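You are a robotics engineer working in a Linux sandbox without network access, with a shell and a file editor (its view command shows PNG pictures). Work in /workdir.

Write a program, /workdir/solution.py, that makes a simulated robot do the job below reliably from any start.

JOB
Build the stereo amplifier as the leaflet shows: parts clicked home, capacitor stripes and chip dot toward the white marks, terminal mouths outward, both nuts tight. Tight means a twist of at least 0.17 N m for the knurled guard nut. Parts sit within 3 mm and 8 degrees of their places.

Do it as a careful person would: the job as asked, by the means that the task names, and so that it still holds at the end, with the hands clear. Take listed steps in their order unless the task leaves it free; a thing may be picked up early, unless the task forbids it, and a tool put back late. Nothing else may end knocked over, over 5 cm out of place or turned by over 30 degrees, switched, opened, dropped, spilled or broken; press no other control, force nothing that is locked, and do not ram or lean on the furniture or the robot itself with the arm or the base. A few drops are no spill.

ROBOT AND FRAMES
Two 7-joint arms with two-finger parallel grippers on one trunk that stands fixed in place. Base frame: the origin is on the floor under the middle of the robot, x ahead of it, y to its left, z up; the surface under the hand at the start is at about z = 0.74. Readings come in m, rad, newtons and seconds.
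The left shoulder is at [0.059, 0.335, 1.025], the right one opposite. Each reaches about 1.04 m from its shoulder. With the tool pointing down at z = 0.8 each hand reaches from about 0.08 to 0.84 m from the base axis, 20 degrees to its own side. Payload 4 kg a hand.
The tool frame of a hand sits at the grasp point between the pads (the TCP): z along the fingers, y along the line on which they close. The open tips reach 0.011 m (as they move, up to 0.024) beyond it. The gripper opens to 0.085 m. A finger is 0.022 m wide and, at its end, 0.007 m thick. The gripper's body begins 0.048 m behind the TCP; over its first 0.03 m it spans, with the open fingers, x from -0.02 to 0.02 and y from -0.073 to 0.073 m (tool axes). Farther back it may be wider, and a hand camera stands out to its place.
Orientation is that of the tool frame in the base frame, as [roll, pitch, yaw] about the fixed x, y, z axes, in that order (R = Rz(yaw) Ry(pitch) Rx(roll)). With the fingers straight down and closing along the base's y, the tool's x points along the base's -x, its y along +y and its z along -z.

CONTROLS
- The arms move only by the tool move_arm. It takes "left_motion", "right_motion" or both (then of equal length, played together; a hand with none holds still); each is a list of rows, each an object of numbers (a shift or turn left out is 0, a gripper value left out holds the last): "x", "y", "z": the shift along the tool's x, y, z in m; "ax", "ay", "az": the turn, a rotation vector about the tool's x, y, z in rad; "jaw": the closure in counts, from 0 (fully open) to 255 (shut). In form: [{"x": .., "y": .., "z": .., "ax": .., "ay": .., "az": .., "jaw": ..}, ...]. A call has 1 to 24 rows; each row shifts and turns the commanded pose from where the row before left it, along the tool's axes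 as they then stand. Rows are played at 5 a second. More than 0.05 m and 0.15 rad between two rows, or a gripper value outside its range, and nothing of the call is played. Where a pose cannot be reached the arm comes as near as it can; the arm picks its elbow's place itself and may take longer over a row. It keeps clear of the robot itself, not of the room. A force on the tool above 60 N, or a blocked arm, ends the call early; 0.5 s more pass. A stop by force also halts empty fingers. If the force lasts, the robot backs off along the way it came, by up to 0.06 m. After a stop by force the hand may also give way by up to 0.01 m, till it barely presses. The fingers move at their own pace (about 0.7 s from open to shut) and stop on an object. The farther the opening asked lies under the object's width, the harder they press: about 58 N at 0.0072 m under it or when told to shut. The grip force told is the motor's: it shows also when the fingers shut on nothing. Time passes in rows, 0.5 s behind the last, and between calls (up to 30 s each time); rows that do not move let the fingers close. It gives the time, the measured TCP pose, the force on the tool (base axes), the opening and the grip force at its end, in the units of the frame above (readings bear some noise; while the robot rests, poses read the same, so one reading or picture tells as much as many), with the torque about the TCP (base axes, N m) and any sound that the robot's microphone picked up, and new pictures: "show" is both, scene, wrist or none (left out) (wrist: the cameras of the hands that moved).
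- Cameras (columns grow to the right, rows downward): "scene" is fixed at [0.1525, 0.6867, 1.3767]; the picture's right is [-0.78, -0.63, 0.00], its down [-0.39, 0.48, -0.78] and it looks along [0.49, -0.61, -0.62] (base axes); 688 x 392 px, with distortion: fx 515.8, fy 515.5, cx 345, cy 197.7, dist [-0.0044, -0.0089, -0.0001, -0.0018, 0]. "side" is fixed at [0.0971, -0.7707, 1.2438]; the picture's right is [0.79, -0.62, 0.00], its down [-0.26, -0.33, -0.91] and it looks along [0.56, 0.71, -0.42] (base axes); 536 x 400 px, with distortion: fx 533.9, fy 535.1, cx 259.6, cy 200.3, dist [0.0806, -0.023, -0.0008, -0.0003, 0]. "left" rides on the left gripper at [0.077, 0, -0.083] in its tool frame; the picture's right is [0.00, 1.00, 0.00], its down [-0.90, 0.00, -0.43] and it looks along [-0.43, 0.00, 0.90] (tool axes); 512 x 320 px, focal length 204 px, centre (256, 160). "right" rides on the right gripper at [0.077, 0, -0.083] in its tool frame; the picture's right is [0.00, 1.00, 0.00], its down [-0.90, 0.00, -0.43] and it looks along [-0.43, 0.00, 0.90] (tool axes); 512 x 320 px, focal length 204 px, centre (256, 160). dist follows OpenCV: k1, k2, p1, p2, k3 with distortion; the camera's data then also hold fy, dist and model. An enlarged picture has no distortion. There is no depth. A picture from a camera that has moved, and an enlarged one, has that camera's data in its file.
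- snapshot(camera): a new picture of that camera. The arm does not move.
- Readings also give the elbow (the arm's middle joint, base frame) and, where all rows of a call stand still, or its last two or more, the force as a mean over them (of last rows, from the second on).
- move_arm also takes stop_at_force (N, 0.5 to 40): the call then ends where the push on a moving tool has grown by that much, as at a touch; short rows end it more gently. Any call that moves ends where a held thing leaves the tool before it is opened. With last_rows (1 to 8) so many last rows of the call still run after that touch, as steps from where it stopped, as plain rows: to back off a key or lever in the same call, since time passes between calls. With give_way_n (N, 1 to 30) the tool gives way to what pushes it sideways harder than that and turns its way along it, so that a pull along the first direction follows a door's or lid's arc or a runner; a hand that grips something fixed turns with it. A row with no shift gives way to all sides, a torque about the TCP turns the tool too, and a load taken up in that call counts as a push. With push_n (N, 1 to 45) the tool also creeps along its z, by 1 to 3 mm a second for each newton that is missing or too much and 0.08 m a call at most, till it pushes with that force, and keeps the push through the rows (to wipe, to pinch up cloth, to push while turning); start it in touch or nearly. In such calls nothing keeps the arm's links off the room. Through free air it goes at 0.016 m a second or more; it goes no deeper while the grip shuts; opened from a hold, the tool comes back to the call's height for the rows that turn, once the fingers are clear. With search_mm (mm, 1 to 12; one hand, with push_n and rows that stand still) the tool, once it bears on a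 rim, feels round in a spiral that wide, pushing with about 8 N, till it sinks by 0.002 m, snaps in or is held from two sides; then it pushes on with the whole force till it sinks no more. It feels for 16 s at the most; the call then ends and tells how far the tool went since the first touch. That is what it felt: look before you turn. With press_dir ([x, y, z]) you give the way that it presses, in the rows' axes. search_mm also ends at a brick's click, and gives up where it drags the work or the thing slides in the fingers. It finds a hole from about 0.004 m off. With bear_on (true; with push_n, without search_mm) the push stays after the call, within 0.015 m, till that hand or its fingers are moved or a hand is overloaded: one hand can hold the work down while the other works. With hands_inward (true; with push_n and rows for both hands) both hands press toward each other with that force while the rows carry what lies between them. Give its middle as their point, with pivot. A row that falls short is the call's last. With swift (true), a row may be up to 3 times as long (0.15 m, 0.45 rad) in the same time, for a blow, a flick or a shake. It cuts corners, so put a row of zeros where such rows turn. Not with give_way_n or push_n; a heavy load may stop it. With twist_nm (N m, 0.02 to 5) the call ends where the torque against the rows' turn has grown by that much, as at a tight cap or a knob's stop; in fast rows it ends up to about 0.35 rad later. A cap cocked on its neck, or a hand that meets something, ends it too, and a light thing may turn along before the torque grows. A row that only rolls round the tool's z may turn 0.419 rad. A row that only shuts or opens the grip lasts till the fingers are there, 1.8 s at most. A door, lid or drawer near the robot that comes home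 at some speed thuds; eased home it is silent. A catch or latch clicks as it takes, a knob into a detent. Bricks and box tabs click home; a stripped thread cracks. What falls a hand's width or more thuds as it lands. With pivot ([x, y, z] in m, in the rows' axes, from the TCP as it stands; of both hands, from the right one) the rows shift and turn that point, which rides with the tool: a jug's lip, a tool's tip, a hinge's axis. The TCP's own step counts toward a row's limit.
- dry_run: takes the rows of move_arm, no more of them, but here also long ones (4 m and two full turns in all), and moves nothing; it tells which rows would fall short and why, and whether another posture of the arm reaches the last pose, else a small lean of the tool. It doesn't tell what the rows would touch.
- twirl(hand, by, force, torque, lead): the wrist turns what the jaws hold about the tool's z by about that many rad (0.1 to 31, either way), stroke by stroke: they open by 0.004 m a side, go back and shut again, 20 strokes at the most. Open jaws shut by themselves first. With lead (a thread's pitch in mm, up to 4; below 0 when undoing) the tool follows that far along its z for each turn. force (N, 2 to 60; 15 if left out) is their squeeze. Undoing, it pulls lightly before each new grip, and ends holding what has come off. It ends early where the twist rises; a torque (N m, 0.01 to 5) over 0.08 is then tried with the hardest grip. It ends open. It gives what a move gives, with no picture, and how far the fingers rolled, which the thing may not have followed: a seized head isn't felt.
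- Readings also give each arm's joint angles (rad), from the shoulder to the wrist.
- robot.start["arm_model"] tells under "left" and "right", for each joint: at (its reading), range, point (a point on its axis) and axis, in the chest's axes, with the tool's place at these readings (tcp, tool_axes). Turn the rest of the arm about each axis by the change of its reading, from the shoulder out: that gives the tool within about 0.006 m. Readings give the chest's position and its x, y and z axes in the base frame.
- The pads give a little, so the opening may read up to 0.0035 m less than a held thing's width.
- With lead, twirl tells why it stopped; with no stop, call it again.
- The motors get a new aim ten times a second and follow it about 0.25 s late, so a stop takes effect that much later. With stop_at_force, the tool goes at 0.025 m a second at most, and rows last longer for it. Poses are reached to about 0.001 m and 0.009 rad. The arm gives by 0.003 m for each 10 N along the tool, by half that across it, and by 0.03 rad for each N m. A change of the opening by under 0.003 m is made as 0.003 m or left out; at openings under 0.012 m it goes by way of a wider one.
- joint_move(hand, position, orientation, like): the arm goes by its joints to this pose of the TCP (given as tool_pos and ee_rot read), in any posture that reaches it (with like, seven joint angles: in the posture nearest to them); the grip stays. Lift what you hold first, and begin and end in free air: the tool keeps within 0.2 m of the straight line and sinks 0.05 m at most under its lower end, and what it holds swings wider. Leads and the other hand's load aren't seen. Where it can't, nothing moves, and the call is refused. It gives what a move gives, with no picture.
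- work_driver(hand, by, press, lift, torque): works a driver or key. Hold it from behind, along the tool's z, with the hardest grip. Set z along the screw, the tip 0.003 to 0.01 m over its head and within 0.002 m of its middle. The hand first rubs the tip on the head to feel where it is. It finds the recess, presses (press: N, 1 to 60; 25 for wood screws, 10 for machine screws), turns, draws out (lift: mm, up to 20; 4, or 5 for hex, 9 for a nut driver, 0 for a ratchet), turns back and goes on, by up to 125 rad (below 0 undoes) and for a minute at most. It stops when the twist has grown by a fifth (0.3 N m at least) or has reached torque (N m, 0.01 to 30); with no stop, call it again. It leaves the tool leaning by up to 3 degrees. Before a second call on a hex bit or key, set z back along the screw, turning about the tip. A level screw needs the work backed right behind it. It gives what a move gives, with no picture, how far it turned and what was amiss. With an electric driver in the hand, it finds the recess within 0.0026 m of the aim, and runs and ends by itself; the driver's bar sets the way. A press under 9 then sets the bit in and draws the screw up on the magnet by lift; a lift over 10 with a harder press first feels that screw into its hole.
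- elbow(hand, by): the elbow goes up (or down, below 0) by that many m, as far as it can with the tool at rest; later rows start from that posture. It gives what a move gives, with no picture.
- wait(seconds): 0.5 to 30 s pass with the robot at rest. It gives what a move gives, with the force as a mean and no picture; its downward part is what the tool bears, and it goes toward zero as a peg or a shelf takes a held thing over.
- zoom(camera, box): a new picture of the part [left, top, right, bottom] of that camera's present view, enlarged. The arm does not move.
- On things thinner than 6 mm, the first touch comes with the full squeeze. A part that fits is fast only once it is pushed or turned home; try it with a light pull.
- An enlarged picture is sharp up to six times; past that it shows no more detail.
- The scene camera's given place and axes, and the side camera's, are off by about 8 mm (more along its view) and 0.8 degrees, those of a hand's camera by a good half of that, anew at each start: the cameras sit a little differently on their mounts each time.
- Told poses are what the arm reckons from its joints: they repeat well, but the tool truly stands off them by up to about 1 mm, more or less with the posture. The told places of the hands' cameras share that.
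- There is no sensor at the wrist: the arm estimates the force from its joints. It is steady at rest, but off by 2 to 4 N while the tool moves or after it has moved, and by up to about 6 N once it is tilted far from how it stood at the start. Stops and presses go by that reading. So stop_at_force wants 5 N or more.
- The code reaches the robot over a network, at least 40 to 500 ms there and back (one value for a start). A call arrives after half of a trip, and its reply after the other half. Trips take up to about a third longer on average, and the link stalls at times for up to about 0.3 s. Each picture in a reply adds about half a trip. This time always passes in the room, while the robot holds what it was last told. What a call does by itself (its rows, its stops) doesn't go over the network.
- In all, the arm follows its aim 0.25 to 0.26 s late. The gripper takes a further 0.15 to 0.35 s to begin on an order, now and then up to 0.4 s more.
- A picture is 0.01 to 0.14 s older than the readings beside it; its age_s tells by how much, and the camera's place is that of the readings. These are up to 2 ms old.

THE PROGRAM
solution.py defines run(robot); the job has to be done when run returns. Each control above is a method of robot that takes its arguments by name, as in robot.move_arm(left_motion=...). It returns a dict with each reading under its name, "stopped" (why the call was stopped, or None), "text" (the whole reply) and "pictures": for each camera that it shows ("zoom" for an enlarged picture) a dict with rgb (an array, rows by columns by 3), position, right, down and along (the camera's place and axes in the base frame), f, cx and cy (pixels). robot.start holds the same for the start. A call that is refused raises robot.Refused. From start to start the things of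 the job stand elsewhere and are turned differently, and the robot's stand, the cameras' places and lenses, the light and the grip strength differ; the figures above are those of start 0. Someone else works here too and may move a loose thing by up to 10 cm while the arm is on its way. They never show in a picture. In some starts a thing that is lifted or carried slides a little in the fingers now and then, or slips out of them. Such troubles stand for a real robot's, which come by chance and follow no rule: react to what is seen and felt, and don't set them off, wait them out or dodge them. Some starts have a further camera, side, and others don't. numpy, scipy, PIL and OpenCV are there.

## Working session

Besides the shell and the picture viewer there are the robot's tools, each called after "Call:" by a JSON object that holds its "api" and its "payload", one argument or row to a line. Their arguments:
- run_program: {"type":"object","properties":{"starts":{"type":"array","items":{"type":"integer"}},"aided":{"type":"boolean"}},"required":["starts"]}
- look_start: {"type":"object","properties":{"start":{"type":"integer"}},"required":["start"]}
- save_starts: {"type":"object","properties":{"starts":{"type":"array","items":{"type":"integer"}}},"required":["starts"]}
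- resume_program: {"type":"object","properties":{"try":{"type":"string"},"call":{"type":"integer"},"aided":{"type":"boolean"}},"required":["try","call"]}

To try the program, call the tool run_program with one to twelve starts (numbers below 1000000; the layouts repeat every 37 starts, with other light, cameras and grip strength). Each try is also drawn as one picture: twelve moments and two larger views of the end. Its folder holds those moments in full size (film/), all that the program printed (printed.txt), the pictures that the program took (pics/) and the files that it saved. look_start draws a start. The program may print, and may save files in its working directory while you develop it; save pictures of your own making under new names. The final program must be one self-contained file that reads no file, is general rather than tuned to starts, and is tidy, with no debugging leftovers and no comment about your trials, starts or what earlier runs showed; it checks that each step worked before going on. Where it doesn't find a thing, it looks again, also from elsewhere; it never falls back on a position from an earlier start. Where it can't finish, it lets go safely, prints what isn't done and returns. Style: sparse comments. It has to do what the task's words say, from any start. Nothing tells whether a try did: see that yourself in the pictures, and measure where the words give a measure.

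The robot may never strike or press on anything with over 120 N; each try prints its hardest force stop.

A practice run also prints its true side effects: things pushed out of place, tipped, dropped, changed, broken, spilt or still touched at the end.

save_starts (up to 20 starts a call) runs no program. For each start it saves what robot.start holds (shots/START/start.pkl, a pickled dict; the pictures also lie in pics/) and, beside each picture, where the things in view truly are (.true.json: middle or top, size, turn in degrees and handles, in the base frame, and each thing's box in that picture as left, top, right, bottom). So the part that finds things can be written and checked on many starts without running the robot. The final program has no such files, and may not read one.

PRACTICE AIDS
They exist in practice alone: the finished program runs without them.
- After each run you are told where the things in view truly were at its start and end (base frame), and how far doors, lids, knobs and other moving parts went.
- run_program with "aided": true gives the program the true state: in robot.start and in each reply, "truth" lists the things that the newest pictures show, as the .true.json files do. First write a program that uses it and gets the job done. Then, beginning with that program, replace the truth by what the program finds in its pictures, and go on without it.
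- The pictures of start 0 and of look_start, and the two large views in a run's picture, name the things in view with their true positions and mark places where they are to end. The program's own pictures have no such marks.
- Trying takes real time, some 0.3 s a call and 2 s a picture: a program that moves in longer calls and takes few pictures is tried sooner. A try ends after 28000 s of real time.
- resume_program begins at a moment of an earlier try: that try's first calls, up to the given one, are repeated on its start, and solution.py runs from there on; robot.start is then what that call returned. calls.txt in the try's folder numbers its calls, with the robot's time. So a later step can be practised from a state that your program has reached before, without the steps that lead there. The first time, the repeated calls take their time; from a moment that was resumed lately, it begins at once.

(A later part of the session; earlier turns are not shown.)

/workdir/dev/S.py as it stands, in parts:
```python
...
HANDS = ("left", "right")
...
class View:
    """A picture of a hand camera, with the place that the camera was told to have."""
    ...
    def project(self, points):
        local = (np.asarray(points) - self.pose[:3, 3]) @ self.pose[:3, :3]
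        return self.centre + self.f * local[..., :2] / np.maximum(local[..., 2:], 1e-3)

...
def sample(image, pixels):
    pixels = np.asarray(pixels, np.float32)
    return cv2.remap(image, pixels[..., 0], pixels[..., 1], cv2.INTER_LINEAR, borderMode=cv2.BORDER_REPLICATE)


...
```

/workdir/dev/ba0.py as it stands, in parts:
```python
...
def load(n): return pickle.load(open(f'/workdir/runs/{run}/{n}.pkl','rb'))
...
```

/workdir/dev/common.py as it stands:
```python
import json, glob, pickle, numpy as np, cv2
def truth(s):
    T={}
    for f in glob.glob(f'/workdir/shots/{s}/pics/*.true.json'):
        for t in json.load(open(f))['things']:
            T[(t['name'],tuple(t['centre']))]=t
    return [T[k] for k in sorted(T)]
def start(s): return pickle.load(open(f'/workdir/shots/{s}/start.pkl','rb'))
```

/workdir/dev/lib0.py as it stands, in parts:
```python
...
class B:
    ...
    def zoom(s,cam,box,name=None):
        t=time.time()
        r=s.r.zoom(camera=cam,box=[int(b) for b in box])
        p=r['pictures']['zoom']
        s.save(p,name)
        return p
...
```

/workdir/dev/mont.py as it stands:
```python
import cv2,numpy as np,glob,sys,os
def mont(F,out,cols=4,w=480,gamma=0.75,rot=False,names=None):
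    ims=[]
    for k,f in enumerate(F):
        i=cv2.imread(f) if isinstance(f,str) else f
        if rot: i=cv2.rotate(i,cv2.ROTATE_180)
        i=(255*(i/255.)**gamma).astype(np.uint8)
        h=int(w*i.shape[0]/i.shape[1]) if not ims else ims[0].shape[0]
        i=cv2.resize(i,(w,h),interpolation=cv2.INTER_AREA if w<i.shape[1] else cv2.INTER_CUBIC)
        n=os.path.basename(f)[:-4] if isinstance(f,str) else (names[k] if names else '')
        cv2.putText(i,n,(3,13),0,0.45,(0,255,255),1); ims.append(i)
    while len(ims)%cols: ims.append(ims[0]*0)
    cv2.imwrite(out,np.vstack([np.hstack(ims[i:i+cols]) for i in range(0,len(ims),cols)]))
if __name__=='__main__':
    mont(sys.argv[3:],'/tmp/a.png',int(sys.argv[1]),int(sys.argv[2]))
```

```bash
cd /workdir; grep -n "^WALL\|^TABLE\|WALL" src/b_shapes.py; cat dev/t_log.py dev/t_exp.py dev/t_res.py; ls runs/032_start112/pics | sed -n '1,400p' | grep png | tr '\n' ' ' | cut -c1-1500; cat runs/032_start112/pics/$(ls runs/032_start112/pics | grep json | tail -1)
```

```text
64:TABLE, MAT = -28 * MM, -20 * MM
119:WALL, SHELF = 0.375, 0.56


import pickle, time, collections, traceback, resource
np.set_printoptions(precision=1, suppress=True, linewidth=220)
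_n = collections.Counter(); _t0 = time.time(); _calls = [0]
def log(*a):
    with open('log.txt', 'a') as f: print(f'[{time.time()-_t0:.0f}]', *(f'{x:.2f}' if isinstance(x, float) else x for x in a), file=f)
def _vd(v): return {k: x for k, x in v.__dict__.items() if k in ('rgb','f','centre','size','told','pose','hand','opening','tool','held','name')}
def keep(v, n):
    _n[n] += 1; n = f'{n}_{_n[n]:03d}'
    pickle.dump(_vd(v), open(n + '.pkl', 'wb')); return n
def extra(reply):
    return ' | '.join(l for l in reply['text'].split('\n') if not re.match(r'\s*(left_|right_|time_s|chest|(left|right) joints allow)', l))[:400].replace('the force on the tool changed by as much as was asked; the commanded pose now lies on the row\'s line, as far along as the tool got', 'touch')
def checkpoint(w, name):
    d = dict(things=[{**t.__dict__, 'kind': t.kind.name} for t in w.things if t.kind], leaflet=w.leaflet, board=w.board, clutter=np.packbits(w.clutter), active=w.active.hand,
             references=[(s, _vd(v)) for s, v in w.references] if name == 'p0' else None,
             arms=[{k: v for k, v in a.__dict__.items() if k not in ('robot', 'reply')} for a in w.arms])
    pickle.dump(d, open(name + '.ck', 'wb')); log('CKPT', name, 'time', w.active.reply['time_s'], 'cpu', time.process_time(), 'MB', resource.getrusage(0).ru_maxrss // 1024)
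def restore(robot, path):
    d = pickle.load(open(path, 'rb')); w = Assembly.__new__(Assembly); w.robot = robot; w.arms = []
    for s in d['arms']:
        a = Arm.__new__(Arm); a.__dict__.update(s); a.robot = robot; w.arms.append(a)
    w.active = w.arms[HANDS.index(d['active'])]; w.leaflet = d['leaflet']; w.board = d['board']; w.bench = bare_bench(w.leaflet); w.wary = w.jolted = False
    w.cleared = np.zeros(Relief.SIZE, np.uint8); w.clutter = np.unpackbits(d['clutter'])[:Relief.SIZE.prod()].reshape(Relief.SIZE); w.note_clutter(NOTHING)
    w.things, w.references, w.shunned, w.doubts, w.errand, w.thing = [], [], [], [], None, None
    for s, vd in pickle.load(open(re.sub(r'p\d+\.ck', 'p0.ck', path), 'rb'))['references']:
        v = View.__new__(View); v.__dict__.update(vd); v.screens = [(hand_screen(v.opening), v.tool)]; w.references.append((s, v))
    for s in d['things']:
        t = Thing(None); t.__dict__.update(s); t.kind = [k for k in KIT if k.name == s['kind']][0]; w.things.append(t)
    for a in w.arms: a.rest()
    return w
def build(w, skip=0, stop=99):
    todo = [(k, p) for k in KIT for p in k.places]
    for n, (kind, place) in list(enumerate(todo))[skip:stop]:
        w.build_in(kind, place); checkpoint(w, f'p{n + 1}')
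def finish(w):
    log('DOUBTS', w.doubts); print('doubts', w.doubts); w.clear_off(); log('END')

def run(robot):
    w = Assembly(robot)
    try:
        w.prepare(); checkpoint(w, 'p0')
        build(w)
    except Exception:
        log('CRASH', traceback.format_exc()); print(traceback.format_exc()[-200:])
    finish(w)


def run(robot):
    w = restore(robot, '/workdir/runs/023_start68/p18.ck')
    thing = [t for t in w.things if t.kind is NUT and t.spot[1] < 0][0]; place = thing.place
    move, last = plan(w.arms, NUT, thing.pose, thing.pose, w.relief([thing]), [])
    e = Errand(w, thing, move); arm = move.arm; w.take_turn(arm)
    arm.travel(lifted(move.start @ move.hold, 0.05), w.relief(), opening=e.opening, onward=0.053)
    pose, ray = e.sight(move.start); arm.settle(lifted(pose @ move.hold, .02)); arm.settle(lifted(pose @ move.hold, .002), 0.5 * MM)
    arm.twirl(-1, 1.0, 60)
    for _ in range(6):
        if arm.twirl(-25, TIGHT) == 0 or arm.opening < move.width + 2 * MM: break
    log('undone', arm.opening * 1e3)
    arm.holding = arm.opening; arm.rise(0.025)
    arm.follow(line(arm.aim, shifted(arm.aim, np.array([4, 38, 0]) * MM)))
    arm.feel_down(0.06); arm.grip(e.opening); arm.rise(0.05)
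    log('DROPPED'); w.things.remove(thing)
    w.gather([NUT], SLANTS[:2], thing.spot)
    w.build_in(NUT, place); finish(w)
000_left.png 000_right.png 000_scene.png 000_side.png 001_left.png 002_right.png 008_zoom.png 013_zoom.png 017_zoom.png 022_zoom.png 027_zoom.png 033_zoom.png 038_zoom.png 043_zoom.png 047_zoom.png 052_zoom.png 056_zoom.png 061_zoom.png 065_zoom.png 070_zoom.png 075_zoom.png 079_zoom.png 084_zoom.png 088_zoom.png 093_zoom.png 098_zoom.png 102_zoom.png 107_zoom.png 112_zoom.png 119_zoom.png 124_zoom.png 128_zoom.png 133_zoom.png 138_zoom.png 142_zoom.png 147_zoom.png 151_zoom.png 156_zoom.png 161_zoom.png 165_zoom.png 170_zoom.png 174_zoom.png 179_zoom.png 183_zoom.png 191_zoom.png 196_zoom.png 201_zoom.png 206_zoom.png 210_zoom.png 215_zoom.png 219_zoom.png 223_zoom.png 229_zoom.png 233_zoom.png 238_zoom.png 242_zoom.png 250_zoom.png 254_zoom.png 258_zoom.png 263_zoom.png 267_zoom.png 271_zoom.png 276_zoom.png 280_zoom.png 284_zoom.png 288_zoom.png 293_zoom.png 297_zoom.png 302_zoom.png 312_zoom.png 326_zoom.png 331_zoom.png 335_zoom.png 339_zoom.png 343_zoom.png 347_zoom.png 353_zoom.png 357_zoom.png 361_zoom.png 365_zoom.png 369_zoom.png 374_zoom.png 378_zoom.png 382_zoom.png 386_zoom.png 390_zoom.png 394_zoom.png 401_zoom.png 407_zoom.png 411_zoom.png 418_zoom.png 422_zoom.png 426_zoom.png 430_zoom.png 437_zoom.png 441_zoom.png 445_zoom.png 449_zoom.png 456_zoom.png 460_zoom.png 465_zoom.png 472_zoom.png 476_zoom.png 481_zoom.png 488_zoom.png 492_zoom.png 496_zoom.png 500_zoom.png 507_zoom.png 511_zoom.png 515_zoom.png 520_zoom.png 527_zoom.png 531_zoom.png 535_zoom.png 53
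{"position": [0.8559, 0.3684, 0.9228], "right": [-0.1879, -0.895, -0.4047], "down": [-0.9779, 0.1317, 0.1628], "along": [-0.0924, 0.4263, -0.8998], "f": 814.9, "cx": 248.0, "cy": 560.0, "age_s": 0.035}
```

```bash
cd /workdir; python3 - <<'E'
import re
L=[l.split() for l in open('runs/032_start112/calls.txt')]
s=''
for l in L[295:]:
    try: s+=f"{l[0]}:{float(l[1]):.0f}{l[3][0]} "
    except: print(l)
print(s)
import cv2,glob,json,numpy as np
fs=sorted(glob.glob('runs/032_start112/pics/*zoom.png'))
fs=[f for f in fs if int(f.split('/')[-1][:3])>=302][:48]
ims=[]
for f in fs:
    im=cv2.resize(cv2.imread(f),(240,150)); j=json.load(open(f[:-4]+'.json'))
    cv2.putText(im,f.split('/')[-1][:3]+' %.2f %.2f %.2f'%tuple(j['position']),(2,12),0,0.42,(0,255,255),1); ims.append(im)
while len(ims)%6: ims.append(0*ims[0])
cv2.imwrite('/tmp/a.png',np.vstack([np.hstack(ims[i:i+6]) for i in range(0,len(ims),6)]))
E
```

```text
296:368w 297:368z 298:368d 299:372m 300:373w 301:373z 302:374d 303:375m 304:376w 305:376z 306:376d 307:379m 308:380w 309:380z 310:380d 311:385m 312:388m 313:389w 314:389z 315:389d 316:391m 317:392w 318:392z 319:392d 320:394m 321:395w 322:396z 323:396d 324:398m 325:399w 326:399z 327:399d 328:402m 329:403w 330:403z 331:403d 332:406m 333:407w 334:407z 335:407d 336:410m 337:410w 338:411z 339:411d 340:415m 341:416w 342:416z 343:417d 344:418m 345:419w 346:419z 347:419d 348:422m 349:423w 350:423z 351:423d 352:426m 353:427w 354:427z 355:427d 356:432m 357:432d 358:436m 359:437w 360:438z 361:438d 362:442m 363:442d 364:446m 365:447w 366:447z 367:447d 368:452m 369:453w 370:453z 371:484m 372:485m 373:485d 374:487m 375:488w 376:488z 377:488d 378:489m 379:490w 380:490z 381:490d 382:494m 383:495w 384:495z 385:496d 386:500m 387:501w 388:501z 389:532m 390:533m 391:533d 392:535m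 393:536w 394:536z 395:536d 396:537m 397:538w 398:538z 399:539d 400:542m 401:543w 402:543z 403:543d 404:548m 405:550w 406:550z 407:580m 408:581m 409:581d 410:584m 411:585w 412:585z 413:585d 414:588m 415:589w 416:589z 417:590d 418:595m 419:597m 420:598w 421:598z 422:629m 423:630m 424:630d 425:633m 426:634w 427:634z 428:634d 429:638m 430:638w 431:638z 432:639d 433:645m 434:646m 435:648w 436:648z 437:678m 438:679m 439:680d 440:683m 441:684w 442:684z 443:685d 444:686m 445:687w 446:687z 447:687d 448:691m 449:692w 450:692z 451:692d 452:697m 453:698w 454:698z 455:728m 456:730m 457:730d 458:732m 459:733w 460:733z 461:734d 462:734m 463:736w 464:736z 465:736d 466:739m 467:740w 468:740z 469:741d 470:747m 471:749m 472:750w 473:750z 474:781m 475:782m 476:782d 477:785m 478:786w 479:786z 480:786d 481:787m 482:788w 483:788z 484:789d 485:792m 486:793w 487:793z 488:793d 489:798m 490:799w 491:800z 492:830m 493:831m 494:832d 495:834m 496:834w 497:835z 498:835d 499:838m 500:838w 501:839z 502:839d 503:845m 504:847m 505:848w 506:848z 507:878m 508:880m 509:880d 510:883m 511:884w 512:884z 513:884d 514:885m 515:886w 516:886z 517:886d 518:890m 519:891w 520:891z 521:891d 522:896m 523:897w 524:897z 525:928m 526:929m 527:929d 528:932m 529:933w 530:933z 531:933d 532:934m 533:935w 534:935z 535:935d 536:939m 537:940w 538:940z 539:940d 540:946m 541:948m 542:949w 543:949z 544:980m 545:982m 546:982d 547:985m 548:986w 549:986z 550:986d 551:987m 552:988w 553:988z 554:988d 555:992m 556:993w 557:993z 558:993d 559:998m 560:1000w 561:1000z 562:1030m 563:1031m 564:1031d 565:1033m 566:1034w 567:1034z 568:1035d 569:1037m 570:1038w 571:1038z 572:1039d 573:1044m 574:1046m 575:1048w 576:1048z 577:1068d 578:1073m 579:1078m 580:1080m 581:1081m 582:1082m 583:1084m 584:1085m 585:1090m 586:1092m 587:1092m 588:1093m 589:1094d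 590:1099m 591:1100m 592:1101w 593:1101z 594:1101d 595:1103m 596:1104w 597:1104z 598:1105d 599:1107m 600:1108w 601:1108z 602:1109d 603:1114m 604:1117m 605:1118w 606:1118z 607:1118d 608:1121m 609:1122w 610:1122z 611:1122d 612:1124m 613:1126w 614:1126z 615:1126d 616:1128m 617:1128w 618:1129z 619:1129d 620:1132m 621:1133w 622:1133z 623:1133d 624:1137m 625:1138w 626:1138z 627:1138d 628:1141m 629:1142w 630:1142z 631:1143d 632:1147m 633:1148w 634:1148z 635:1148d 636:1151m 637:1152w 638:1152z 639:1152d 640:1157m 641:1158w 642:1158z 643:1158d 644:1161m 645:1162w 646:1162z 647:1162d 648:1164m 649:1166w 650:1166z 651:1166d 652:1169m 653:1170w 654:1170z 655:1170d 656:1173m 657:1174w 658:1174z 659:1174d 660:1177m 661:1178w 662:1178z 663:1179d 664:1184m 665:1185w 666:1185z 667:1186d 668:1190m 669:1191w 670:1191z 671:1194m 672:1195m 673:1198m 674:1198m 675:1228d 676:1233m 677:1233d 678:1234m 
```

View /tmp/a.png

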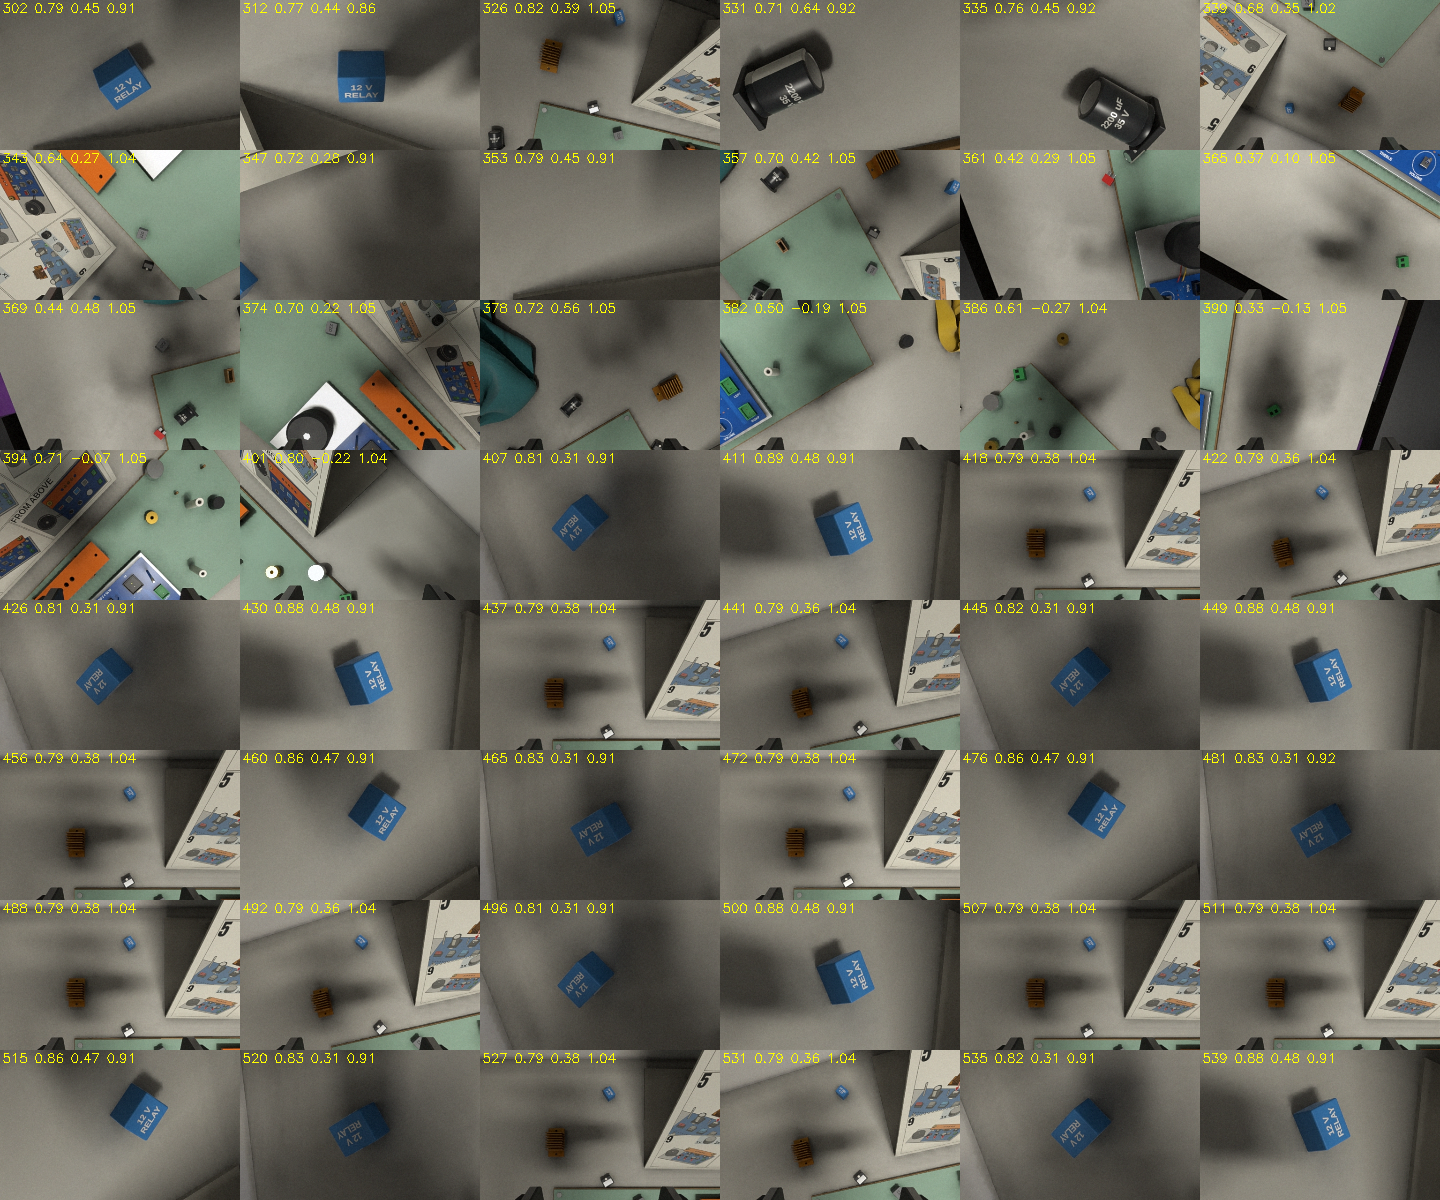

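```bash
cd /workdir; cat dev/allposes.py; sed -n 55,135p src/b_shapes.py; grep -n "def hand_points" -A28 src/b_shapes.py
```

```text
from rl import *
from scipy.spatial import ConvexHull
from multiprocessing import Pool
import time
def stable(kind):
    H=kind.shape.hull; c=ConvexHull(H); ups=[]
    for eq in c.equations:
        n=eq[:3]; on=H[np.abs(H@n+eq[3])<0.15e-3]; R=turn_onto(-n,EZ)
        P=((on@R.T)[:,:2]*1e3).astype(np.float32); m=(R@kind.shape.middle)[:2]*1e3
        if cv2.pointPolygonTest(cv2.convexHull(P),tuple(map(float,m)),True)>0.3 and all((kind.twins[:,:3,:3]@-n@u).max()<np.cos(.3) for u in ups): ups.append(-n)
    return ups
def job(a):
    k,up,spot,yaw=a; kind=KIT[k]; w=world('022_start55','p0'); w.things=[t for t in w.things if t.kind is PLATE]
    for kk in KIT[:k]:
        for p in kk.places:
            t=Thing(None).see(kk,p); t.place=p; w.things.append(t)
    if k>KIT.index(PLATE): w.things=w.things[1:]
    spot=np.r_[spot,0]; spot[2]=w.relief().height(spot[None])[0]
    t=Thing(None).see(kind,resting(kind,spin(yaw)@turn_onto(up,EZ),spot)); w.things.append(t); txt=f'{kind.name} up{up.round(1)} {spot*1e3}'; t0=time.process_time()
    for n in range(5):
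        m,last=plan(w.arms,kind,t.true_pose,kind.places[-1],w.relief([t]),[])
        if not m: txt+=' NONE'; break
        sg=lambda T:np.sign(T[2,0])*angle(T[:3,2],-EZ)/DEG
        txt+=' %s%.0f>%.0f w%.0f(%.1f)'%(m.arm.hand[0].upper(),sg(m.start@m.hold),sg(m.end@m.hold),m.width*1e3,m.cost); t.see(kind,m.end)
        if last: break
    else: txt+=' LOOP'
    return txt+f' [{time.process_time()-t0:.0f}s]'
if __name__=='__main__':
    jobs=[(k,up,spot,yaw) for k,kind in enumerate(KIT) if kind is not PLATE and (len(sys.argv)<2 or kind.name[:4] in sys.argv[1:]) for up in stable(kind) for spot,yaw in (((-.15,-.2),.5),)]
    for r in Pool(2).imap(job,jobs): print(r,flush=True)
        shape.mark(oblong(5.05, 34, side * (h + 4.0), t - 20.2), 0, 11, "grey")
        shape.lines.append((*np.array([[-11, side * h, t - 5], [-11, side * h, t - 36]]) * MM, EX, EX, False))
    shape.corners.append(np.zeros((1, 3)))
    return shape.finish(1.0)


# ---------------------------------------------------------------- the kit, in mm from the middle of the board's face

BOARD_SIZE = 150, 216
TABLE, MAT = -28 * MM, -20 * MM
POSTS, POST_TOP = ((48, 97), (48, -97)), 59
PINS, PIN_TOP = ((48, 22), (48, -22)), 26
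SHAFTS, SHAFT_TOP = ((-50, 75), (-50, 25), (-50, -31)), 17
SOCKETS = (
    (48, 61, 28.1, 28.1, 5.8), (48, -61, 28.1, 28.1, 5.8), (48, 0, 21.2, 25.1, 5.8),
    (0, 43, 22.1, 22.1, 5.8), (0, -41, 22.1, 22.1, 5.8), (0, 1, 20.7, 24.0, 5.8),
    (0, -89.4, 25.5, 19.7, 5.8), (-50, -89.4, 25.5, 19.7, 5.8), (0, 85, 10.5, 24.1, 10))


def board_shape():
    shape = Shape().prism(oblong(*BOARD_SIZE), -1.6, 0, "blue", traced="t")
    for x, y, width, depth, height in SOCKETS:
        shape.prism(oblong(width, depth, x, y), 0, height, "black")
    for x, y in ((31, 61), (31, -61), (34.5, 0)):
        shape.mark(oblong(4.6, 12.5, x, y), 2, 0.3, "white")
    for k in range(17):
        shape.mark(oblong(2.2, 3.4, -30.2, 85.1 - 8.52 * k), 2, 0.6, "white")
    for (x, y), ring in zip(SHAFTS, (12.8, 12.8, 16.85)):
        shape.mark(circle(ring + 0.4, x, y), 2, 0.1, "white").mark(circle(ring - 0.4, x, y), 2, 0.1, "blue")
        shape.prism(oblong(12.7, 11.7, x, y), 0, 5.6, "silver", traced="t")
        shape.prism(circle(3, x, y, 12), 5.6, SHAFT_TOP, "silver", traced="s")
    for spots, radius, top in ((POSTS, 2.2, POST_TOP), (PINS, 1.5, PIN_TOP)):
        for x, y in spots:
            shape.prism(circle(radius, x, y, 12), 0, top, "silver", traced="s")
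    return shape.finish(1.5)


BOARD = board_shape()
BOARD_RIM = Shape().prism(oblong(*BOARD_SIZE), -1.6, 0, "blue", traced="t").finish(2.5)


def blocks(*outlines_and_tops):
    shape = Shape()
    for outline, top in outlines_and_tops:
        shape.prism(outline, MAT / MM, top, "grey", traced="")
    return shape.finish()


CHASSIS = blocks((oblong(160, 318, 0, 46), -9), (circle(37.5, 0, 163), 26), (circle(6, 0, 163, 8), 30),
                 (oblong(16, 10, -18, 104), 3), (oblong(22, 20, -15, 119), 12))
HOLDERS = blocks((oblong(56, 11, 135, 106), -8), (oblong(56, 11, 135, -14), -8), (oblong(12, 27, 35, 381), -8),
                 *((circle(2.2, 114, y, 8), -7) for y in (-170, -230, -290)), (circle(5, 163, 403, 8), -19.5))


def leaflet_shape():
    """A wedge from the leaflet's foot to the wall, traced on the sheet's rim."""
    shape = Shape().prism(oblong(180, 421, 90), 0, 258, "white", taper=oblong(30, 421, 165), traced="")
    rim, normal, _ = shape.faces[2]
    shape.lines += [(a, b, normal, normal, False) for a, b in zip(rim, np.roll(rim, -1, 0))]
    return shape.finish(6)


LEAFLET = leaflet_shape()
MAT_SHAPE = Shape().prism(oblong(270, 738, 40, 46), TABLE / MM, MAT / MM, "mat").finish(4)
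WALL, SHELF = 0.375, 0.56


def capacitor_shape():
    shape = Shape().prism(oblong(22.75, 22.75), 0, 3.4, "plain").prism(circle(10.4), 3.4, 7.9, None, traced="")
    shape.prism(circle(11), 7.9, 33.4, "dark", "glossy", traced="st").mark(circle(8.85), 2, 33.8, "glossy")
    for normal in (heading(151.5 * DEG), heading(208.5 * DEG)):
        shape.lines.append(((11.1 * normal + 8 * EZ) * MM, (11.1 * normal + 33 * EZ) * MM, normal, normal, False))
    shape.mark(oblong(10.5, 25.8, 0, 20.8), 0, -10.5, "pale", -1, traced=False)
    shape.mark(oblong(6, 9, -7, 21.3), 0, 9, "glossy", traced=False)
    return shape.mark(oblong(12, 9, 3, 21.3), 1, -9.5, "rough", -1, traced=False).finish()


def chip_shape():
    shape = Shape().prism(oblong(15.55, 19.6), 0, 12.15, "plain")
    for side in (1, -1):
        shape.mark(oblong(14, 7, 0, 4.5), 1, side * 10, "rough", side, traced=False)
28:def hand_points(millimetres):
29-    """Points along the fingers' edges, and over the rest of the hand, at that opening."""
30-    clouds = []
31-    for k, (low, high) in enumerate(zip(*hand_boxes(millimetres * MM))):
32-        spacing = (3.2 if k < 2 else 15 if high[2] > -0.14 else 22) * MM
33-        axes = [np.linspace(a, b, int((b - a) / spacing) + 2) for a, b in zip(low, high)]
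34-        grid = np.stack(np.meshgrid(*axes), -1).reshape(-1, 3)
35-        faces = ((grid == low) | (grid == high)).sum(1)
36-        grid = grid[(faces > (k < 2)) & (grid[:, 1] > 0)]
37-        clouds.append(np.vstack([grid, grid * [1, -1, 1]]))
38-    return np.vstack(clouds[:2]), np.vstack(clouds[2:])
39-
40-
41-def hand_screen(opening):
42-    """What of the hand can get before its own camera."""
43-    shape = Shape()
44-    for low, high in list(zip(*hand_boxes(opening)))[:5]:
45-        (x, y, _), (width, depth, _) = (low + high) / 2 / MM, (high - low) / MM
46-        for side in (1, -1):
47-            shape.prism(oblong(width, depth, x, side * y), low[2] / MM, high[2] / MM, "black", traced="")
48-    return shape
49-
50-
51-def pad_shape(opening):
52-    """The pads' light front faces and far edges, on which a hand camera is calibrated."""
53-    shape, t, h = Shape(), tip_depth(opening) / MM, opening / 2 / MM
54-    for side in (1, -1):
55-        shape.mark(oblong(5.05, 34, side * (h + 4.0), t - 20.2), 0, 11, "grey")
56-        shape.lines.append((*np.array([[-11, side * h, t - 5], [-11, side * h, t - 36]]) * MM, EX, EX, False))
```

```bash
cd /workdir; sed -n 135,301p src/b_shapes.py
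```

```text
        shape.mark(oblong(14, 7, 0, 4.5), 1, side * 10, "rough", side, traced=False)
    return shape.mark(oblong(8.4, 16.2, 2.15), 2, 12.45, "glossy").mark(circle(2.05, -5.2, 0, 12), 2, 12.45, None).finish()


def terminal_shape():
    shape = Shape().prism(oblong(19.6, 13.65), 0, 17.6, "plain")
    for x in (-5, 5):
        shape.mark(oblong(6, 6.5, x, 11.1), 1, -7.15, None, -1).mark(circle(2.55, x, 1.4, 12), 2, 18.07, None)
    return shape.finish()


def fuse_shape():
    shape = Shape().prism(oblong(4.8, 18.6), 6.3, 18.45, "plain", "glossy")
    for y in (-4.6, 4.6):
        shape.prism(oblong(0.8, 5, 0, y), 0, 6.3, None, traced="bs")
    return shape.finish()


def sink_shape():
    shape = Shape().prism(oblong(29.6, 54), 0, 4.2, "glossy")
    for k in range(8):
        shape.prism(oblong(29.6, 1.35, 0, (k - 3.5) * 4.38), 4.2, 22.1, "glossy", traced="st")
    for y in (-22.1, 22.1):
        shape.mark(circle(2.25, 0, y, 12), 2, 4.2, None)
    return shape.finish(2)


def plate_shape():
    shape = Shape().prism(oblong(46, 218), 0, 5, "glossy")
    for y, radius in ((-97, 2.8), (97, 2.8), (-32, 5), (-16, 5), (0, 5), (16, 5), (32, 5)):
        shape.mark(circle(radius, 0, y, 12), 2, 5, None)
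    return shape.finish(2)


def lettered_box(width, depth, height, letters):
    shape = Shape().prism(oblong(width, depth), 0, height, "plain", "glossy")
    return shape.mark(oblong(*letters), 2, height, "rough", traced=False).finish()


def bored(shape, radius, bottom, top=None):
    shape.mark(circle(radius, corners=12), 2, bottom, None, -1)
    return (shape if top is None else shape.mark(circle(radius, corners=12), 2, top, None)).finish()


def sleeve_shape():
    return bored(Shape().prism(circle(6.5), 0, 41.3, "shaded", "plain"), 2.8, 0, 41.3)


def nut_shape():
    shape = Shape().prism(circle(6.15), 0, 4.05, "glossy", traced="bs").prism(circle(10.75), 4.05, 12.5, "glossy")
    return bored(shape, 2.85, 0, 12.5)


def knob_shape(radius):
    shape = Shape().prism(circle(radius), 0, 15.45, "glossy")
    return bored(shape.prism(circle(radius), 15.45, 16.65, None, "plain", circle(radius - 0.95), "t"), 3, 0)


# Two faces of a block on which the pads can close along an axis; the pads stay above the floor. Poor holds have a cost.
Side = namedtuple("Side", "axis section bottom top floor cost", defaults=[-np.inf, 0])


def box_sides(width, depth, bottom, top):
    return [Side(axis, (width, depth), bottom, top) for axis in range(3)]


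def barrel_side(diameter, bottom, top, axis=0, floor=-np.inf):
    return Side(axis, np.roll([diameter, 3], axis), bottom, top, floor)


class Kind:
    """A kind of part.

    It looks alike every 1/folds of a turn about its z; round ones have 0 folds. It may be put down with one of the ups
    pointing up. Its place begins at the height of the rim. The hand that puts it there may lean by so many degrees, need
    not go the last short mm, and pushes with so many newtons; 0 is for parts that don't click. Till it is home it may
    tip by wobble degrees.
    """

    def __init__(self, name, shape, folds, tint, places, sides, ups=None, reversible=False, lean=60, short=0, rim=5.8, push=25,
                 wobble=6):
        self.name, self.shape, self.folds, self.tint, self.reversible = name, shape, folds, np.array(tint), reversible
        self.places = [frame(p=np.array(place) * MM) for place in places]
        self.sides, self.ups = sides, FACES if ups is None else ups
        self.lean, self.short, self.rim, self.push, self.wobble = lean * DEG, short * MM, rim * MM, push, wobble * DEG

    def off_tint(self, tints):
        """How far tints are from the part's own, which glare washes out."""
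        depth = np.clip(tints @ self.tint / (self.tint @ self.tint), 0.55, 1.2)
        return np.linalg.norm(tints - depth[..., None] * self.tint, axis=-1)

    def twins(self):
        """The moves that leave the part looking the same."""
        folds, middle = self.folds or 24, self.shape.middle
        turns = [spin(2 * np.pi * k / folds) @ flip for flip in (np.eye(3), DOWN)[:1 + self.reversible] for k in range(folds)]
        return np.array([frame(R, middle - R @ middle) for R in turns])

    def doubles(self):
        """The moves that leave the part's outline the same, but put its marks elsewhere; no move comes first."""
        hull, middle, moves = self.shape.hull, self.shape.middle, [HERE]
        for move in (frame(R, middle - R @ middle) for R in Rotation.create_group("O").as_matrix()):
            misfit = np.linalg.norm(apply(move, hull)[:, None] - hull, axis=2).min(1).max()
            if self.push and misfit < 1.3 * MM and not any(self.alike(move, other, MM, 5 * DEG) for other in moves):
                moves.append(move)
        return np.array(moves)

    def turns(self, ups, step):
        """The orientations in which one of the directions of the part points up."""
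        kept, turns = [], []
        for up in ups:
            if not kept or (self.twins[:, :3, :3] @ up @ np.transpose(kept)).max() < np.cos(0.7 * step):
                kept.append(up)
                span = 2 * np.pi if abs(up[2]) < 0.999 else 2 * np.pi / self.folds if self.folds else 0
                turns += [spin(yaw) @ turn_onto(up, EZ) for yaw in np.linspace(0, span, int(span / step) + 1, endpoint=False)]
        return turns

    def rests(self):
        return self.turns(FACES, 2.4 * MM / self.shape.radius)

    def tilts(self):
        return self.turns(directions(130), max(3.6 * MM / self.shape.radius, 0.19))

    def twin_near(self, pose, other):
        """The same pose of the part, told so that it differs least from the other."""
        poses = pose @ self.twins
        pose = poses[(poses[:, :3, :3] * other[:3, :3]).sum((1, 2)).argmax()]
        if not self.folds:
            D = pose[:3, :3].T @ other[:3, :3]
            pose = pose @ frame(spin(np.arctan2(D[1, 0] - D[0, 1], D[0, 0] + D[1, 1])))
        return pose

    def alike(self, A, B, shift, tilt):
        if np.linalg.norm(apply(A, self.shape.middle) - apply(B, self.shape.middle)) > shift:
            return False
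        return (self.twin_near(A, B)[:3, :3] * B[:3, :3]).sum() > 1 + 2 * np.cos(tilt)


NEUTRAL = 0, -0.06
UPRIGHT, SIDES = [EZ], [EX, EY, -EX, -EY]
FACES = [*UPRIGHT, *SIDES, -EZ]
RELAY = Kind("relay", lettered_box(15.15, 18.65, 15.1, (9, 15)), 2, (-0.5, 0.28), [(0, 1, 2)], box_sides(15.5, 19, 0, 15.5))
FUSE = Kind("fuse", fuse_shape(), 2, (1.26, -0.1), [(0, 85, 0.75)], box_sides(5, 19, 6.3, 18.5)[:2]
            + [Side(2, (1.5, 14), 0, 18.5)], [EX], short=4, rim=10, push=11, wobble=20)
CHIP = Kind("chip", chip_shape(), 1, NEUTRAL, [(48, 0, 2.6)], box_sides(16, 20, 0, 12.3))
TERMINAL = Kind("terminal", terminal_shape(), 1, (-0.62, -0.51), [(0, -89.4, 2), (-50, -89.4, 2)], box_sides(20, 14, 0, 18))
CHOKE = Kind("choke", lettered_box(16.65, 16.65, 13.5, (6, 6)), 4, NEUTRAL, [(0, 43, 2), (0, -41, 2)], box_sides(17, 17, 0, 14)[1:])
CAPACITOR = Kind("capacitor", capacitor_shape(), 1, NEUTRAL, [(48, 61, 2), (48, -61, 2)],
                 [barrel_side(22, 8, 33.4, axis, floor=4.5) for axis in (0, 1)]
                 + [Side(2, (16, 16), 0, 33.8), Side(0, (23, 23), 0, 3.4, cost=6)], UPRIGHT + SIDES)
SINK = Kind("heat sink", sink_shape(), 2, (0.48, -0.94), [(48, 0, 15)],
            [Side(0, (30, 32), 0, 22), Side(1, (30, 32), 5, 22, 5.5), Side(1, (30, 54.3), 0, 4.2, cost=4)],
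            [EZ, EX, -EZ], lean=30, rim=PIN_TOP, push=0)
SLEEVE = Kind("sleeve", sleeve_shape(), 0, NEUTRAL, [(x, y, 0) for x, y in POSTS],
              [barrel_side(13, 0, 41.3), Side(2, (10, 10), 0, 41.3)], [EZ, EY], reversible=True, lean=30, rim=POST_TOP, push=0)
PLATE = Kind("guard plate", plate_shape(), 2, (0.7, -0.9), [(48, 0, 42)], [Side(0, (46, 150), 0, 5)], [],
             lean=30, rim=POST_TOP, push=0)
NUT = Kind("nut", nut_shape(), 0, (0.2, -0.84), [(x, y, 46.8) for x, y in POSTS], [barrel_side(21.6, 4, 12.5)], [EZ, EY],
           lean=0, rim=POST_TOP, push=0)
VOLUME = Kind("volume knob", knob_shape(14.45), 0, NEUTRAL, [(*SHAFTS[2], 6.5)], [barrel_side(28.8, 0, 15.5)], [EZ, EY],
              lean=20, rim=SHAFT_TOP)
TONE = Kind("tone knob", knob_shape(10.5), 0, NEUTRAL, [(x, y, 6.5) for x, y in SHAFTS[:2]], [barrel_side(20.6, 0, 15.5)],
            [EZ, EY], lean=20, rim=SHAFT_TOP)
KIT = RELAY, FUSE, CHIP, TERMINAL, CHOKE, CAPACITOR, SINK, SLEEVE, PLATE, NUT, VOLUME, TONE
```

```bash
cd /workdir; cat dev/rl.py; sed -n 1,28p src/b_shapes.py; cat > dev/far.py <<'E'
from rl import *
import time, json
# wall position in 032_start112
im=cv2.imread('/workdir/runs/032_start112/pics/418_zoom.png'); j=json.load(open('/workdir/runs/032_start112/pics/418_zoom.json'))
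v=View(dict(rgb=im[...,::-1],**j))
X,Y=np.meshgrid(np.arange(0.75,1.05,0.0005),np.arange(0.22,0.6,0.0005),indexing='ij')
top=sample(im,v.project(np.stack([X,Y,0*X+0.74],-1)))
for k in range(0,600,40): cv2.putText(top,'%.2f'%(0.75+k*0.0005),(0,k+4),0,0.4,(0,255,255),1)
cv2.imwrite('/tmp/a.png',top)
E
cd dev; python3 far.py
```

```text
"""rl.py RUN CKPT x0 x1 y0 y1: mosaic and relief"""
from dv import *
from mont import mont
import sys
np.set_printoptions(precision=1,suppress=True,linewidth=200)
def world(run,ck):
    d=pickle.load(open(f'/workdir/runs/{run}/{ck}.ck','rb')); w=Assembly.__new__(Assembly); w.arms=[]
    for s in d['arms']:
        a=Arm.__new__(Arm); a.__dict__.update(s); w.arms.append(a)
    w.active=w.arms[HANDS.index(d['active'])]; w.leaflet=d['leaflet']; w.board=d['board']; w.bench=bare_bench(w.leaflet); w.wary=False
    w.cleared=np.zeros(Relief.SIZE,np.uint8); w.clutter=np.unpackbits(d['clutter'])[:Relief.SIZE.prod()].reshape(Relief.SIZE); w.note_clutter(NOTHING); w.things=[]; w.shunned=[]
    for s in d['things']:
        t=Thing(None); t.__dict__.update(s); t.kind=[k for k in KIT if k.name==s['kind']][0]; w.things.append(t)
    return w
if __name__=='__main__':
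    run,ck=sys.argv[1:3]; x0,x1,y0,y1=map(float,sys.argv[3:7]); w=world(run,ck); s=600/(y1-y0)
    vs=[lview(f) for f in sorted(glob.glob(f'/workdir/runs/{run}/sv_*.pkl'))][:int(sys.argv[7]) if len(sys.argv)>7 else 16]
    im=mosaic(vs,x0,x1,y0,y1,MAT,s).copy(); j,i=np.meshgrid(np.arange(im.shape[1]),np.arange(im.shape[0])); X=np.stack([x1-(i+.5)/s,y1-(j+.5)/s],-1)
    mont([im,cv2.applyColorMap(np.clip((w.relief().height(X)-TABLE)*2000,0,255).astype(np.uint8),cv2.COLORMAP_JET)],'/tmp/a.png',2,600,.8)


# ---------------------------------------------------------------- the hand

SHUT, WIDE = 0.0, 0.085
FINGER = 11 * MM
CAMERA = frame(np.array([[0, -0.9028, -0.43], [1, 0, 0], [0, -0.43, 0.9028]]), [0.077, 0, -0.083])


def tip_depth(opening):
    """How far the finger tips reach beyond the TCP."""
    return np.sqrt(0.05715 ** 2 - (opening / 2 - 0.006) ** 2) - 0.03285


def hand_boxes(opening):
    """Low and high corners of boxes round the hand's half on the +y side; the pad comes first."""
    t, h = tip_depth(opening) / MM, opening / 2 / MM
    boxes = np.array([
        (-11, h, t - 38, 11, h + 7.2, t), (-8, h + 7, t - 38, 8, h + 13, t - 7),
        (-19.5, h - 2, t - 52, 19.5, h + 19, t - 37), (-14, h + 10, t - 62, 14, h + 31, t - 42),
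        (-20, -1, -95, 20, max(62, h + 31), t - 60), (-38, -1, -160, 38, 43, -88),
        (-45, -1, -330, 45, 45, -150), (70, -1, -114, 108, 17, -76), (38, -1, -125, 80, 8, -92),
        (-60, -1, -122, -38, 18, -80), (38, -1, -185, 88, 47, -142)]) * MM
    return boxes[:, :3], boxes[:, 3:]


@functools.lru_cache(None)
def hand_points(millimetres):
```

View /tmp/a.png

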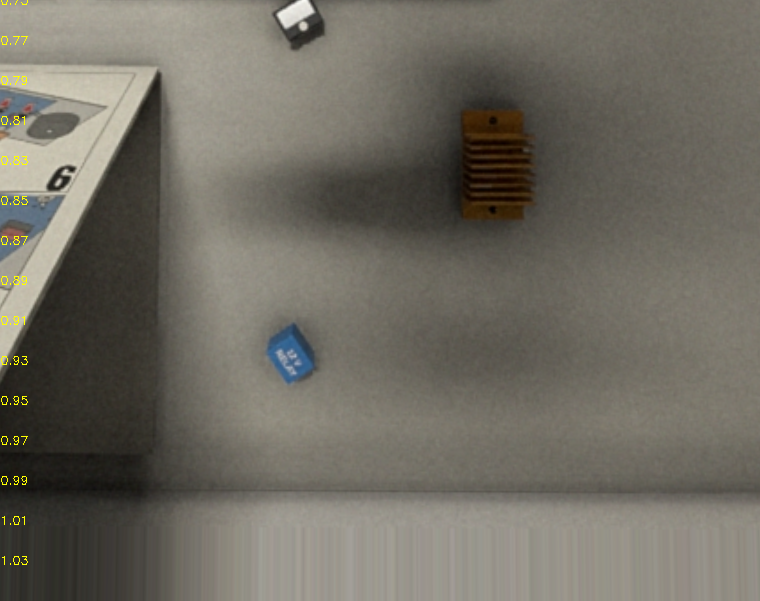

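```bash
cd /workdir; ls shots | tr '\n' ' '; ls shots/0 shots/0/pics; cat > dev/wall.py <<'E'
from rl import *
import json
tiles=[]
for s in sorted(map(int,os.listdir('/workdir/shots'))):
    if s>=37: continue
    d=pickle.load(open(f'/workdir/shots/{s}/start.pkl','rb'))
    t=json.load(open(glob.glob(f'/workdir/shots/{s}/pics/*scene*.true.json')[0]))
    if s==0: print(str(t)[:400])
    items=t if isinstance(t,list) else list(t.values())[0]
    c=[x for x in items if 'chassis' in str(x)][0]; c=c.get('middle')
    X,Y=np.meshgrid(np.arange(0.50,0.30,-0.002),np.arange(0.6,-0.6,-0.004),indexing='ij')
    P=np.stack([X+c[0],Y+c[1],0*X+0.74],-1)
    L,R=(View(d['pictures'][h]) for h in HANDS)
    top=np.where((Y>0)[...,None],sample(L.rgb,L.project(P)),sample(R.rgb,R.project(P)))[...,::-1].copy()
    top=np.clip(top*(130/top.mean()),0,255).astype(np.uint8)
    for x,col in ((0.375,(0,0,255)),(0.424,(0,255,0))): 
        y=int((0.5-x)/0.002); top[y,:12]=col; top[y,-12:]=col
    cv2.putText(top,f'{s} {c[0]:.2f}',(110,12),0,0.4,(0,255,255),1); tiles.append(cv2.copyMakeBorder(top,2,2,2,2,0))
while len(tiles)%4: tiles.append(0*tiles[0])
cv2.imwrite('/tmp/a.png',np.vstack([np.hstack(tiles[i:i+4]) for i in range(0,len(tiles),4)]))
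E
cd dev; sed -i 's/^import json/import json, os/' wall.py; python3 wall.py
```

```text
0 1 10 11 12 13 14 15 16 17 18 19 2 20 21 22 23 24 25 26 27 28 29 3 30 31 32 33 34 35 36 4 5 6 7 8 9 shots/0:
pics
start.pkl

shots/0/pics:
000_left.json
000_left.png
000_left.true.json
000_right.json
000_right.png
000_right.true.json
000_scene.json
000_scene.png
000_scene.true.json
000_side.json
000_side.png
000_side.true.json
{'time_s': 0.0, 'things': [{'name': 'amplifier chassis', 'centre': [0.571, -0.05, 0.787], 'size': [0.318, 0.16, 0.079], 'yaw': -90.0, 'tilt': 0, 'foot_top_z': [0.748, 0.827], 'box': [329, 128, 482, 254]}, {'name': 'spacer sleeve', 'centre': [0.623, -0.454, 0.761], 'size': [0.013, 0.013, 0.042], 'yaw': -113.0, 'tilt': 0, 'foot_top_z': [0.74, 0.782], 'box': [476, 103, 484, 120]}, {'name': 'spacer slTraceback (most recent call last):
  File "/workdir/dev/wall.py", line 10, in <module>
    c=[x for x in items if 'chassis' in str(x)][0]; c=c.get('middle')
                  ^^^^^
TypeError: 'float' object is not iterable
```

View /tmp/a.png

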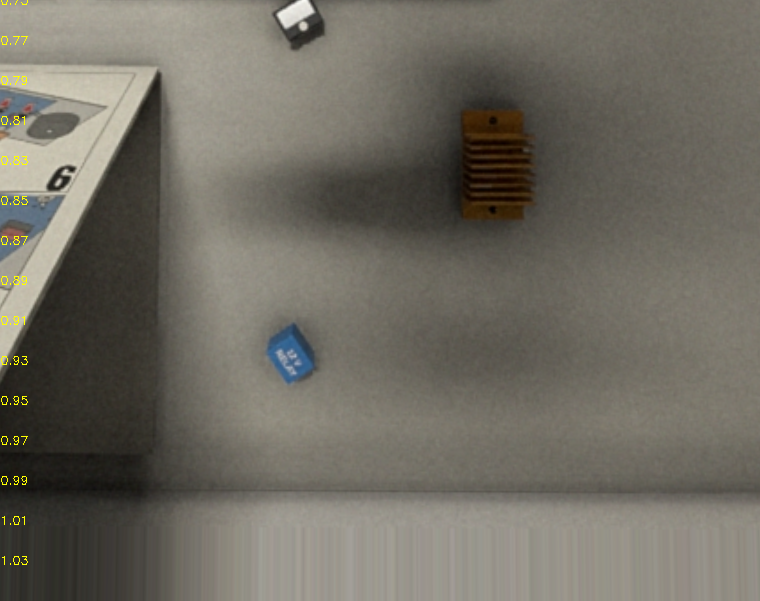

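```bash
cd /workdir/dev; python3 - <<'E'
s=open('wall.py').read()
s=s.replace("    if s==0: print(str(t)[:400])\n","").replace("items=t if isinstance(t,list) else list(t.values())[0]","items=t['things']").replace("c.get('middle')","c['centre']")
open('wall.py','w').write(s)
E
python3 wall.py
```

```text
(no output)
```

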